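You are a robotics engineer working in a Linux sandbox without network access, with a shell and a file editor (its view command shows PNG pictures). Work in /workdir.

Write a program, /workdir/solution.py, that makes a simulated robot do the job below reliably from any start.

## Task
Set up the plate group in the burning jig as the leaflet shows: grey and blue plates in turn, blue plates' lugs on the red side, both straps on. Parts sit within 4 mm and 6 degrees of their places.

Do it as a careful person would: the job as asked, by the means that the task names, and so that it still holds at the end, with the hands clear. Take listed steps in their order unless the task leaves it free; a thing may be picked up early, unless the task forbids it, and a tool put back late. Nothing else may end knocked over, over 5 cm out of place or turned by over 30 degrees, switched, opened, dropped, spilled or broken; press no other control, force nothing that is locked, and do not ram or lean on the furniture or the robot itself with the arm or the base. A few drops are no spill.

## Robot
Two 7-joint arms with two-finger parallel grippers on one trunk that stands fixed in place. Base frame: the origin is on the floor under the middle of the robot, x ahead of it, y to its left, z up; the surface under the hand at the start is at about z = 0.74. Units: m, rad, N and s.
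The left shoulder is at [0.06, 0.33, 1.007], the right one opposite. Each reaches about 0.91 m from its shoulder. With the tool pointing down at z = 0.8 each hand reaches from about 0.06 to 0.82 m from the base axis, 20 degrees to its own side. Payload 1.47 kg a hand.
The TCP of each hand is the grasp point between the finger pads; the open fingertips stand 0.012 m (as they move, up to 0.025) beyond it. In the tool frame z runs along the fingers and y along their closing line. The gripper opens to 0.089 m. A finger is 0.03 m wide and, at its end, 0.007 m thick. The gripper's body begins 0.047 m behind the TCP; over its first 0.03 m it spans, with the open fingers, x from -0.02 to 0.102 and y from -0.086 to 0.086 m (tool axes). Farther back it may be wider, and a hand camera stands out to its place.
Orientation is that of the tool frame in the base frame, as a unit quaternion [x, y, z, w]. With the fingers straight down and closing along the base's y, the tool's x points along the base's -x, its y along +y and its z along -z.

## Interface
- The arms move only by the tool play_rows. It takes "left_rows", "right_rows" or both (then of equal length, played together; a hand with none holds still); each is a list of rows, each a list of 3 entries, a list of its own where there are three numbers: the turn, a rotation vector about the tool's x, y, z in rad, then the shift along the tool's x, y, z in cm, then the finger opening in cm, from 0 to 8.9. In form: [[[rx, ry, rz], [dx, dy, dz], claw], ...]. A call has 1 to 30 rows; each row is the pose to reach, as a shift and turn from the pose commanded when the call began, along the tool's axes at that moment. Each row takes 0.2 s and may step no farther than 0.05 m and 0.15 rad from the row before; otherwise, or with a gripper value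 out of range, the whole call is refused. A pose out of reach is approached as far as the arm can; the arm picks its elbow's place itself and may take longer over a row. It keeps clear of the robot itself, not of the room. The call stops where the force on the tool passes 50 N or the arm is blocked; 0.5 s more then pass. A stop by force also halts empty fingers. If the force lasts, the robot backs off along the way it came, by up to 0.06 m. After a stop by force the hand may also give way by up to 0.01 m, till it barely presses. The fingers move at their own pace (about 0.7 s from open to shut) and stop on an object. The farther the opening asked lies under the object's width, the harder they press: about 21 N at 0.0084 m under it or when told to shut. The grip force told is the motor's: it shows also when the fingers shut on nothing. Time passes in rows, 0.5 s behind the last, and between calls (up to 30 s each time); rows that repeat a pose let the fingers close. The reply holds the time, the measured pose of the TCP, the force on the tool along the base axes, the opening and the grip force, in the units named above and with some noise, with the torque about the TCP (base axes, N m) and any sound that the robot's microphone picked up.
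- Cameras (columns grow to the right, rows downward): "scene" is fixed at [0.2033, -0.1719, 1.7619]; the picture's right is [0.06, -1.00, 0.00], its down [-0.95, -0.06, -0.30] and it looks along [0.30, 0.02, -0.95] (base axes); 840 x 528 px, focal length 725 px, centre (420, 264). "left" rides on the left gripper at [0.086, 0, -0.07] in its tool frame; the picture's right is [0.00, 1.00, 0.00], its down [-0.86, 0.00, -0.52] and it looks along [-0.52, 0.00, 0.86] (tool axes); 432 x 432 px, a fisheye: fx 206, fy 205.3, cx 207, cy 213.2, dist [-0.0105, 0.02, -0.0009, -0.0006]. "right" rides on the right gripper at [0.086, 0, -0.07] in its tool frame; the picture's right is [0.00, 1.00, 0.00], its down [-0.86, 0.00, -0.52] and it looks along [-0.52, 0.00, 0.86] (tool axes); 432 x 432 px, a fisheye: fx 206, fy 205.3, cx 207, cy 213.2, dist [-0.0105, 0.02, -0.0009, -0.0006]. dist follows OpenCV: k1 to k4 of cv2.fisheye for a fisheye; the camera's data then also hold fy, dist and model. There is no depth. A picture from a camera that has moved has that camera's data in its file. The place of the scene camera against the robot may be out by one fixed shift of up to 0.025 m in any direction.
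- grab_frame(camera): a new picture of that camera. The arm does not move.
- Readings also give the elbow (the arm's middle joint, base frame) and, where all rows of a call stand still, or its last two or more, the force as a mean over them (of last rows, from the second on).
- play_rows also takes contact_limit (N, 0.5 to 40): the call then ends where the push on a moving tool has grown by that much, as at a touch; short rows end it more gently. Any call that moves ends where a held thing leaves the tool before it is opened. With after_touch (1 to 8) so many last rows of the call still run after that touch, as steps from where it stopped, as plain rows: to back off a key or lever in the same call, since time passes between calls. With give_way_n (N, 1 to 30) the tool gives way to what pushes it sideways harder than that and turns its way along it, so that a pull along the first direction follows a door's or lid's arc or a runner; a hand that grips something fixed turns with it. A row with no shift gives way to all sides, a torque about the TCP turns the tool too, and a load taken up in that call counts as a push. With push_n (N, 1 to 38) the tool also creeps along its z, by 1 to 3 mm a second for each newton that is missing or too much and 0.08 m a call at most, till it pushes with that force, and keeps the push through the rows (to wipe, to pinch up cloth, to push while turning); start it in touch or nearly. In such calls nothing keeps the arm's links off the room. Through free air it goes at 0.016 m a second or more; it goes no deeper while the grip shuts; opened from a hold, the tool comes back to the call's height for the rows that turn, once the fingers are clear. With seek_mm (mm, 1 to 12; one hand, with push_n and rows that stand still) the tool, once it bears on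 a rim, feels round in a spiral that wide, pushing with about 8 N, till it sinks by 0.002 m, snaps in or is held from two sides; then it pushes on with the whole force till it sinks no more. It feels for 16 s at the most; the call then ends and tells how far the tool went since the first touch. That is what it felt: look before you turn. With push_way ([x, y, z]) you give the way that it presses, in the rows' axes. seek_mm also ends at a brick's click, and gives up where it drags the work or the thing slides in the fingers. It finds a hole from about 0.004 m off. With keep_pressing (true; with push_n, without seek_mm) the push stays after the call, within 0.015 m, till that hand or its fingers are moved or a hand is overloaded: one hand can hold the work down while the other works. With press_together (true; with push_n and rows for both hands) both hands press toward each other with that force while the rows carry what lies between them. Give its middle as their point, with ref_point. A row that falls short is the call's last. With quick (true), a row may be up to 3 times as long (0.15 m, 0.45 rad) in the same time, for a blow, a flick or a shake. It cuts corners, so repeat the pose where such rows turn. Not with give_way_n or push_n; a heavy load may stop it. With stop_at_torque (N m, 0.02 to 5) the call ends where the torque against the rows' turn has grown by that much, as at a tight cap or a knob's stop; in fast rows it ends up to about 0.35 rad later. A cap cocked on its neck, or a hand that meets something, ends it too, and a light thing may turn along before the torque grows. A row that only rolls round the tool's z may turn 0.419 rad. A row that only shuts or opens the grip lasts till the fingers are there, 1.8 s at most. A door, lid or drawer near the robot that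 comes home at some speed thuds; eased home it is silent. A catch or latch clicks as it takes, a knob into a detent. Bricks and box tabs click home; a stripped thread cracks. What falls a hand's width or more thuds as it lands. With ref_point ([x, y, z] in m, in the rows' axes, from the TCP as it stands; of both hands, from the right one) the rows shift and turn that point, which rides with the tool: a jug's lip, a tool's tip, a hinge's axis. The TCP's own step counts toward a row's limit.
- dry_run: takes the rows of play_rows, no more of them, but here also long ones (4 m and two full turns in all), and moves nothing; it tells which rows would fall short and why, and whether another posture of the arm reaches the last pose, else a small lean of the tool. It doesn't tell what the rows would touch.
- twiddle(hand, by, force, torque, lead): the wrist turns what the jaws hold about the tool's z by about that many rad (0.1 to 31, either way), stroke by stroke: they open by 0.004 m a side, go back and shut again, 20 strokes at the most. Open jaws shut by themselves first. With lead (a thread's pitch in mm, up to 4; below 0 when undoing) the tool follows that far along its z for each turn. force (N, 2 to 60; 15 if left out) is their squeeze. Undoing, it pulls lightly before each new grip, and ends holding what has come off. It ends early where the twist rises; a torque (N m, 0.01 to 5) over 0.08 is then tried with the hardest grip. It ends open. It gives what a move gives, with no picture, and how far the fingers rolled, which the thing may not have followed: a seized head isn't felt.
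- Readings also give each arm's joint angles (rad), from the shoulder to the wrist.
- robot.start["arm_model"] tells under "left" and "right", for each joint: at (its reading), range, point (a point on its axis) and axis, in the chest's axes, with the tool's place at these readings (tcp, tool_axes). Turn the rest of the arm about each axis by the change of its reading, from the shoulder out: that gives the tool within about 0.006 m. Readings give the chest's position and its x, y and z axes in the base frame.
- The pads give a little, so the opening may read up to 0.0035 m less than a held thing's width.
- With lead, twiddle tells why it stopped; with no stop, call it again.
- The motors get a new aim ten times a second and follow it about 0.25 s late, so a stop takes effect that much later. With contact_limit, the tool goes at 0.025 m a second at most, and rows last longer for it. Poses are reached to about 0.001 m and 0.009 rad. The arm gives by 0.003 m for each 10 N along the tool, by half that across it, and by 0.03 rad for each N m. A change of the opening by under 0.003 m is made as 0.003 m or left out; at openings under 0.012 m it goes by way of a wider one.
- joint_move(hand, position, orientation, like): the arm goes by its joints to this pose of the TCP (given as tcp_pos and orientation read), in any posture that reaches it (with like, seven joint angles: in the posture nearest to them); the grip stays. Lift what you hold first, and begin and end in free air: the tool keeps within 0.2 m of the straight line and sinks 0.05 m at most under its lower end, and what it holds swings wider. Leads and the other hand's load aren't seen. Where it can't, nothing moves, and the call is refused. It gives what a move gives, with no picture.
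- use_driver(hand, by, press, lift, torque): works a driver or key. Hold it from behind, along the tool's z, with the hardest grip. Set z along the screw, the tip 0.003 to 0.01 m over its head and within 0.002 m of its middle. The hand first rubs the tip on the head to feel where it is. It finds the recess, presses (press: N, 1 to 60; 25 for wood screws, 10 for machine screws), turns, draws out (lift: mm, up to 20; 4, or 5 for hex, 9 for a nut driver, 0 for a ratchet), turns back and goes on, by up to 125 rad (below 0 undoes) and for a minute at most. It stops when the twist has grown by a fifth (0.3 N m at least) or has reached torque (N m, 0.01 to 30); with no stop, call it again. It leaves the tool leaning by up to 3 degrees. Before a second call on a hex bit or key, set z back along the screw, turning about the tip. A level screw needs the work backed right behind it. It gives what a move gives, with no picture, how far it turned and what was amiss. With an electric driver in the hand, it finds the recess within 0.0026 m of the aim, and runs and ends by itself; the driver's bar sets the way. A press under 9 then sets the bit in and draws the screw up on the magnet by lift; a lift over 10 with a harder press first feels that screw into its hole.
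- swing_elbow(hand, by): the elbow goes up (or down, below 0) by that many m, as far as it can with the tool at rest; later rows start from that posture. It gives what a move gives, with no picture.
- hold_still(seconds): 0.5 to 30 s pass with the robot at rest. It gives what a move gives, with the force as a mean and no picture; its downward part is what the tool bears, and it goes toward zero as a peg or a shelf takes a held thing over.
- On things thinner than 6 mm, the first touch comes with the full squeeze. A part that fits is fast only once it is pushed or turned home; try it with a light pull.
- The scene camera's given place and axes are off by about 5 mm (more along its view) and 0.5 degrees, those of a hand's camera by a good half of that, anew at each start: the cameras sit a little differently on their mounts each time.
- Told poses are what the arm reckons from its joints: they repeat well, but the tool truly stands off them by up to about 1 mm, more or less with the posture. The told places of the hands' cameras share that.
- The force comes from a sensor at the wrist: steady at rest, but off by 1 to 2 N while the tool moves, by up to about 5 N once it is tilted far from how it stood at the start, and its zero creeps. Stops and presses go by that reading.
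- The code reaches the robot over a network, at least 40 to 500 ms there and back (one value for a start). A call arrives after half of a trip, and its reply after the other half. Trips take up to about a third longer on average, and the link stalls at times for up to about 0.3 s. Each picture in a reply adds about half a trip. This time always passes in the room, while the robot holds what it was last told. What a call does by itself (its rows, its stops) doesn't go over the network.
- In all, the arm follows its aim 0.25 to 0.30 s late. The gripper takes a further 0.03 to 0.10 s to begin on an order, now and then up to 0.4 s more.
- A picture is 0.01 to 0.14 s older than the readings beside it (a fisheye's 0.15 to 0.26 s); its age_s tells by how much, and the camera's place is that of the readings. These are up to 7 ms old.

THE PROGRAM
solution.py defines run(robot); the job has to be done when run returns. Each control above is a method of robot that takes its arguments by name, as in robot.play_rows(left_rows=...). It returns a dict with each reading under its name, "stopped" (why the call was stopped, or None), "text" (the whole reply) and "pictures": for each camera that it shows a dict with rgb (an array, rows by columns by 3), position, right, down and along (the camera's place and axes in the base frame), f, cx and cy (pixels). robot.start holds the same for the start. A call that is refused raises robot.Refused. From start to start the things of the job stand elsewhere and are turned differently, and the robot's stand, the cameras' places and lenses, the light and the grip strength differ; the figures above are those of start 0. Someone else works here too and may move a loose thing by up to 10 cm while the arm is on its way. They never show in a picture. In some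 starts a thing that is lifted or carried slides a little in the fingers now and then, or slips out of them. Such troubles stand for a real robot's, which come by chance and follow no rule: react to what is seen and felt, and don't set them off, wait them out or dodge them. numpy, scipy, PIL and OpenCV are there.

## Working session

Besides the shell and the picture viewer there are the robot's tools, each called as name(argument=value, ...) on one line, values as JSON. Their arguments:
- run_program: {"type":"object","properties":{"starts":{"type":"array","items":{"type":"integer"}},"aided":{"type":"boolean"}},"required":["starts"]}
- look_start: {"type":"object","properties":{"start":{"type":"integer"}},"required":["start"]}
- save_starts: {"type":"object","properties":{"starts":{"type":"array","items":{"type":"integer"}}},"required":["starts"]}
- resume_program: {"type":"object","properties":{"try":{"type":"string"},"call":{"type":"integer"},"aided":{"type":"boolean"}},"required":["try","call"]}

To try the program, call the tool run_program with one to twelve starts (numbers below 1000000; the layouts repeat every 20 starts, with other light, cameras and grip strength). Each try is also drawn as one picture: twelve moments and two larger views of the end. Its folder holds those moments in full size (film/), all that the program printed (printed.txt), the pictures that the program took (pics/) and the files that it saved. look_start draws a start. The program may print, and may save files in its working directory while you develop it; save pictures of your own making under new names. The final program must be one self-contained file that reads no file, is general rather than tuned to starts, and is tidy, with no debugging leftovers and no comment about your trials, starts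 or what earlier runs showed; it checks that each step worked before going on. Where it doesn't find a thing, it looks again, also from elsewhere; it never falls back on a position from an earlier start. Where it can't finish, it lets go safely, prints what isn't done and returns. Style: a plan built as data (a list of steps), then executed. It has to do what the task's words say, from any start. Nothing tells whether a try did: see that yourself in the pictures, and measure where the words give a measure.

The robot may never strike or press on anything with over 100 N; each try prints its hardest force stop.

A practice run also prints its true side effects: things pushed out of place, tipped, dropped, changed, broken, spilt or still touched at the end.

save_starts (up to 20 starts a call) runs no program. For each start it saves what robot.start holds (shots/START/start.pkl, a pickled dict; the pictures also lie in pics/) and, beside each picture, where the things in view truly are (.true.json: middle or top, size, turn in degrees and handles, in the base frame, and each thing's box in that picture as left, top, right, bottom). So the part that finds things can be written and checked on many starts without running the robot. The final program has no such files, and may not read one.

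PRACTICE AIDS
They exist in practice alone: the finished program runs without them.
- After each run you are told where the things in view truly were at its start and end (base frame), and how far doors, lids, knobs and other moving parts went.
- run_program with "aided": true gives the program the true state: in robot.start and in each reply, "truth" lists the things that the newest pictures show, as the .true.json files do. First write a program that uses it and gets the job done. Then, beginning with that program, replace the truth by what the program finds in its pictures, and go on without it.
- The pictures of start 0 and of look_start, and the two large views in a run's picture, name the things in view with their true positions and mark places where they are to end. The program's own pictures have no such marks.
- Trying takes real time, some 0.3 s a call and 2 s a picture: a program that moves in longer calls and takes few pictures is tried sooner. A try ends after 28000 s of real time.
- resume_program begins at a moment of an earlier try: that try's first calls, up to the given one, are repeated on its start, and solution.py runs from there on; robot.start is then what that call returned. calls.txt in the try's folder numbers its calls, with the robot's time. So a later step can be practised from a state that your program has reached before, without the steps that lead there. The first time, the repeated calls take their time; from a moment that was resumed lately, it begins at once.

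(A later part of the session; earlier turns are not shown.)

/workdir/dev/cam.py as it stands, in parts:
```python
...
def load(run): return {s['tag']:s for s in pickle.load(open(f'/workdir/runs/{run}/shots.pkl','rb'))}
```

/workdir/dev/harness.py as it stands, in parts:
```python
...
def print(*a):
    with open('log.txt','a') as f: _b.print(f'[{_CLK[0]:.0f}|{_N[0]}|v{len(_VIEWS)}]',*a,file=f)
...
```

View /workdir/runs/050_start137/film.png

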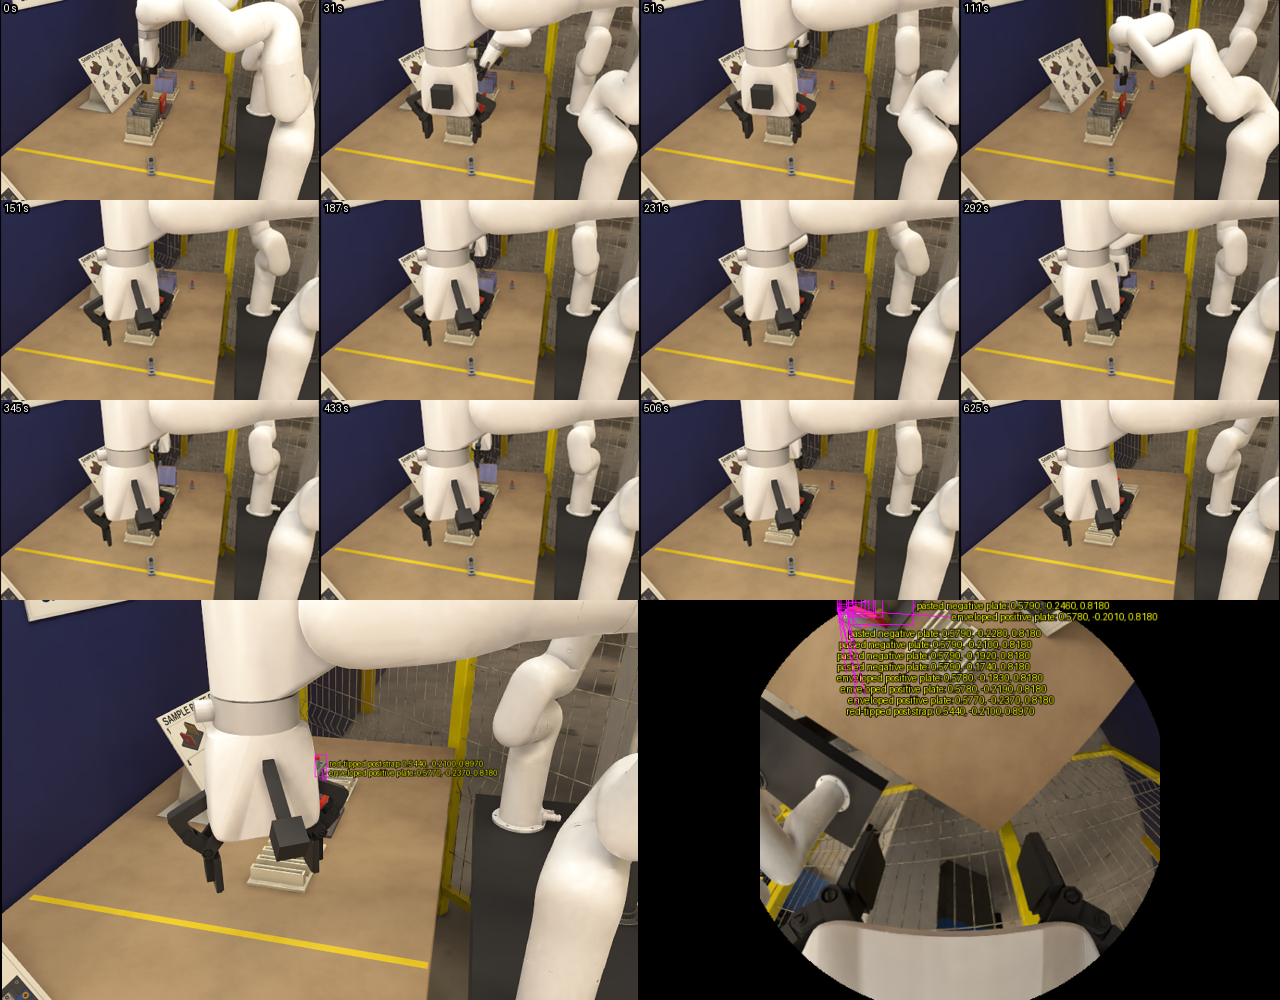

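View /tmp/v1.png

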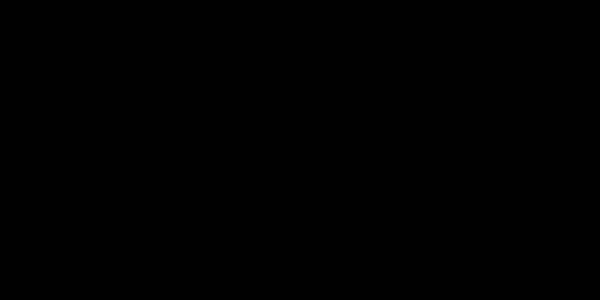

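```bash
cd /workdir && md5sum solution.py && cat /tmp/end.py && tail -25 runs/050_start137/calls.txt | cut -c1-200 && ls runs/050_start137/pics | tail -12
```

```text
da184e47567f040590735e552eefc3bc  solution.py
import sys,glob
from PIL import Image, ImageDraw
runs=sys.argv[1:]; im=Image.new('RGB',(600*min(len(runs),2),300*((len(runs)+1)//2)))
for k,r in enumerate(runs):
    for j,f in enumerate(sorted(glob.glob(f'/workdir/runs/{r}/pics/*_right.png'),key=lambda f:int(f.split('/')[-1].split('_')[0]))[-2:]):
        p=Image.open(f).convert('RGB').crop((107,95,307,295)).resize((300,300),Image.BICUBIC); ImageDraw.Draw(p).text((3,3),r,fill='lime'); im.paste(p,(600*(k%2)+300*j,300*(k//2)))
im.save('/tmp/v1.png')
260 571.5 s grab_frame
261 580.7 s dry_run
262 582.7 s play_rows
263 583.0 s grab_frame
264 586.7 s play_rows
265 588.1 s play_rows
266 590.2 s play_rows
267 590.5 s dry_run
268 597.2 s play_rows
269 597.6 s dry_run
270 601.4 s play_rows
271 601.7 s grab_frame
272 603.7 s play_rows
273 607.2 s play_rows
274 608.5 s play_rows
275 609.9 s play_rows
276 610.2 s grab_frame
277 611.1 s dry_run
278 613.7 s play_rows
279 614.0 s grab_frame
280 614.6 s dry_run
281 619.3 s play_rows
282 619.6 s grab_frame
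283 621.5 s dry_run
284 624.7 s play_rows
297_right.json
297_right.png
300_right.json
300_right.png
309_right.json
309_right.png
314_right.json
314_right.png
317_right.json
317_right.png
320_right.json
320_right.png
```

```bash
cd /workdir && cat > /tmp/end2.py <<'EOF'
import sys,glob,json
import numpy as np, cv2
from PIL import Image, ImageDraw
runs={'050_start137':(0.578,-0.21),'050_start138':(0.578,-0.16)}
S=3; H=70
im=Image.new('RGB',(3*2*H*S,2*2*H*S))
def proj(c,P):
    d=np.array(P)-np.array(c['position']); v=np.array([d@c['right'],d@c['down'],d@c['along']])
    K=np.array([[c['f'],0,c['cx']],[0,c.get('fy',c['f']),c['cy']],[0,0,1.]])
    return cv2.fisheye.projectPoints(v.reshape(1,1,3),np.zeros(3),np.zeros(3),K,np.array(c['dist']))[0].ravel()
for k,(r,(jx,jy)) in enumerate(runs.items()):
    for j,f in enumerate(sorted(glob.glob(f'/workdir/runs/{r}/pics/*_right.png'),key=lambda f:int(f.split('/')[-1].split('_')[0]))[-3:]):
        c=json.load(open(f[:-4]+'.json'))
        if k==0 and j==0: print(c)
        m=proj(c,(jx,jy,0.88)).astype(int)
        p=Image.open(f).convert('RGB').crop((m[0]-H,m[1]-H,m[0]+H,m[1]+H)).resize((2*H*S,2*H*S),Image.BICUBIC)
        D=ImageDraw.Draw(p); D.text((3,3),r+' '+f.split('/')[-1],fill='lime')
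        for dx in (-.035,.035):
            u=(proj(c,(jx+dx,jy,0.897))-m+H+.5)*S
            D.line([u[0]-4,u[1],u[0]+4,u[1]],fill='lime'); D.line([u[0],u[1]-4,u[0],u[1]+4],fill='lime')
        im.paste(p,(2*H*S*j,2*H*S*k))
im.save('/tmp/v2.png')
EOF
python /tmp/end2.py; ls runs/050_start137/pics | grep -c true; ls runs/050_start137/film
```

```text
{'position': [0.6971, -0.2079, 1.0335], 'right': [0.0034, -1.0, 0.0064], 'down': [-0.8617, 0.0004, 0.5074], 'along': [-0.5074, -0.0073, -0.8617], 'f': 206.0, 'cx': 207.0, 'cy': 213.2, 'fy': 205.3, 'dist': [-0.0105, 0.02, -0.0009, -0.0006], 'model': 'fisheye', 'age_s': 0.193}
0
00_0s.png
01_31s.png
02_51s.png
03_111s.png
04_151s.png
05_187s.png
06_231s.png
07_292s.png
08_345s.png
09_433s.png
10_506s.png
11_625s.png
```

View /tmp/v2.png

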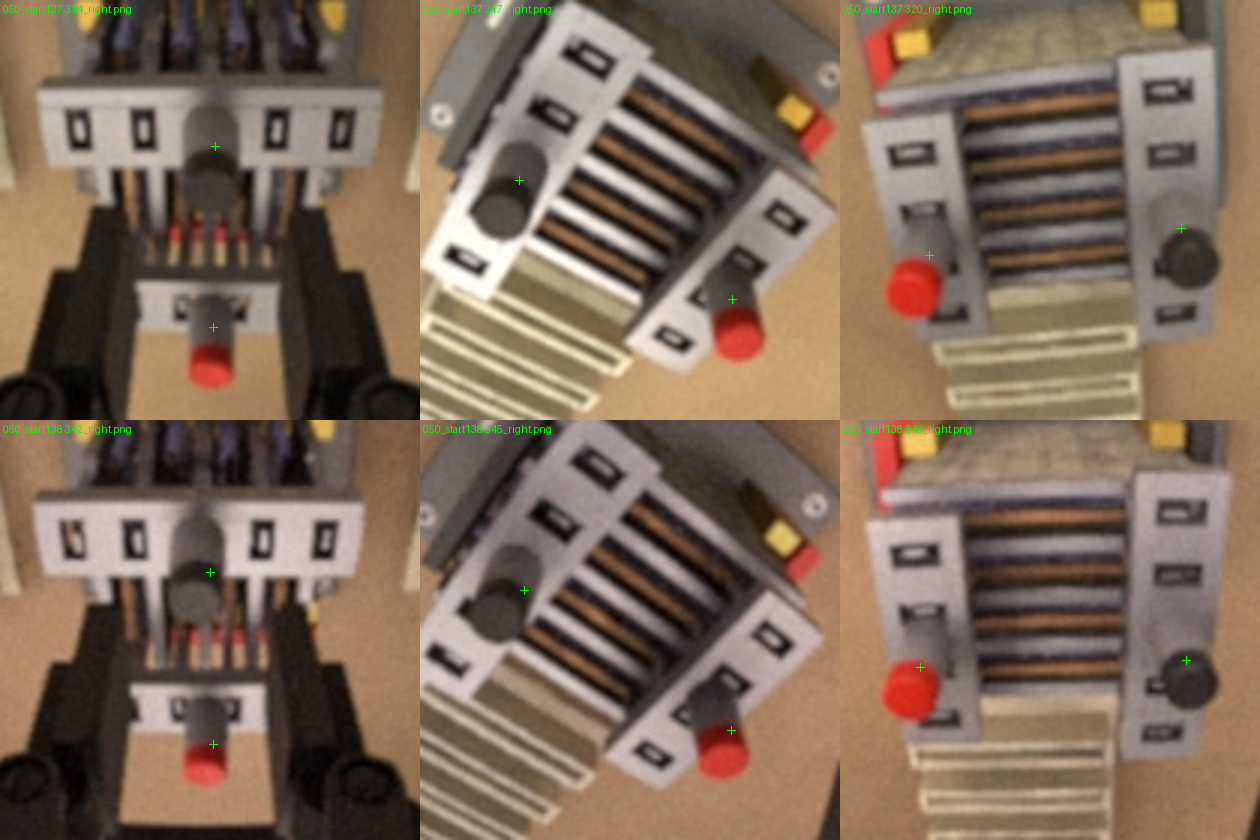

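```bash
cd /workdir && cat > /tmp/tri.py <<'EOF'
import json, numpy as np, cv2
S=3;H=70
def K(c): return np.array([[c['f'],0,c['cx']],[0,c['fy'],c['cy']],[0,0,1.]])
def proj(c,P):
    d=np.array(P)-np.array(c['position']); v=np.array([d@c['right'],d@c['down'],d@c['along']])
    return cv2.fisheye.projectPoints(v.reshape(1,1,3),np.zeros(3),np.zeros(3),K(c),np.array(c['dist']))[0].ravel()
def ray(n,uv):
    c=json.load(open(f'runs/050_start137/pics/{n}_right.json'))
    m=proj(c,(0.578,-0.21,0.88)).astype(int)
    p=np.array(uv)/S-.5-H+m
    x,y=cv2.fisheye.undistortPoints(p.reshape(1,1,2),K(c),np.array(c['dist'])).ravel()
    d=x*np.array(c['right'])+y*np.array(c['down'])+np.array(c['along'])
    return np.array(c['position']),d/np.linalg.norm(d)
def tri(obs):
    A=np.zeros((3,3));b=np.zeros(3)
    for n,uv in obs.items():
        o,d=ray(n,uv);M=np.eye(3)-np.outer(d,d);A+=M;b+=M@o
    return np.linalg.solve(A,b)
k=tri({314:(211,186),317:(78,214),320:(352,262)}); r=tri({314:(210,373),317:(318,339),320:(73,293)})
print('black tip',k.round(4),'red tip',r.round(4),'black-red (mm; nominal 70,0,0)',((k-r)*1000).round(1))
ends=[]
for uv in ((79,129),(342,129)):
    o,d=ray(314,uv); ends.append(o+d*(0.885-o[2])/d[2])
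e=ends[0]-ends[1]; print('black strap yaw',np.degrees(np.arctan2(e[1],e[0])).round(1),'outer slot span mm',(np.linalg.norm(e)*1000).round(1))
EOF
python /tmp/tri.py; md5sum solution.py runs/050_start137/solution.py runs/049_start120/solution.py
```

```text
black tip [ 0.6135 -0.2089  0.9154] red tip [ 0.5427 -0.2092  0.9156] black-red (mm; nominal 70,0,0) [70.8  0.3 -0.2]
black strap yaw 90.0 outer slot span mm 74.1
da184e47567f040590735e552eefc3bc  solution.py
da184e47567f040590735e552eefc3bc  runs/050_start137/solution.py
da184e47567f040590735e552eefc3bc  runs/049_start120/solution.py
```

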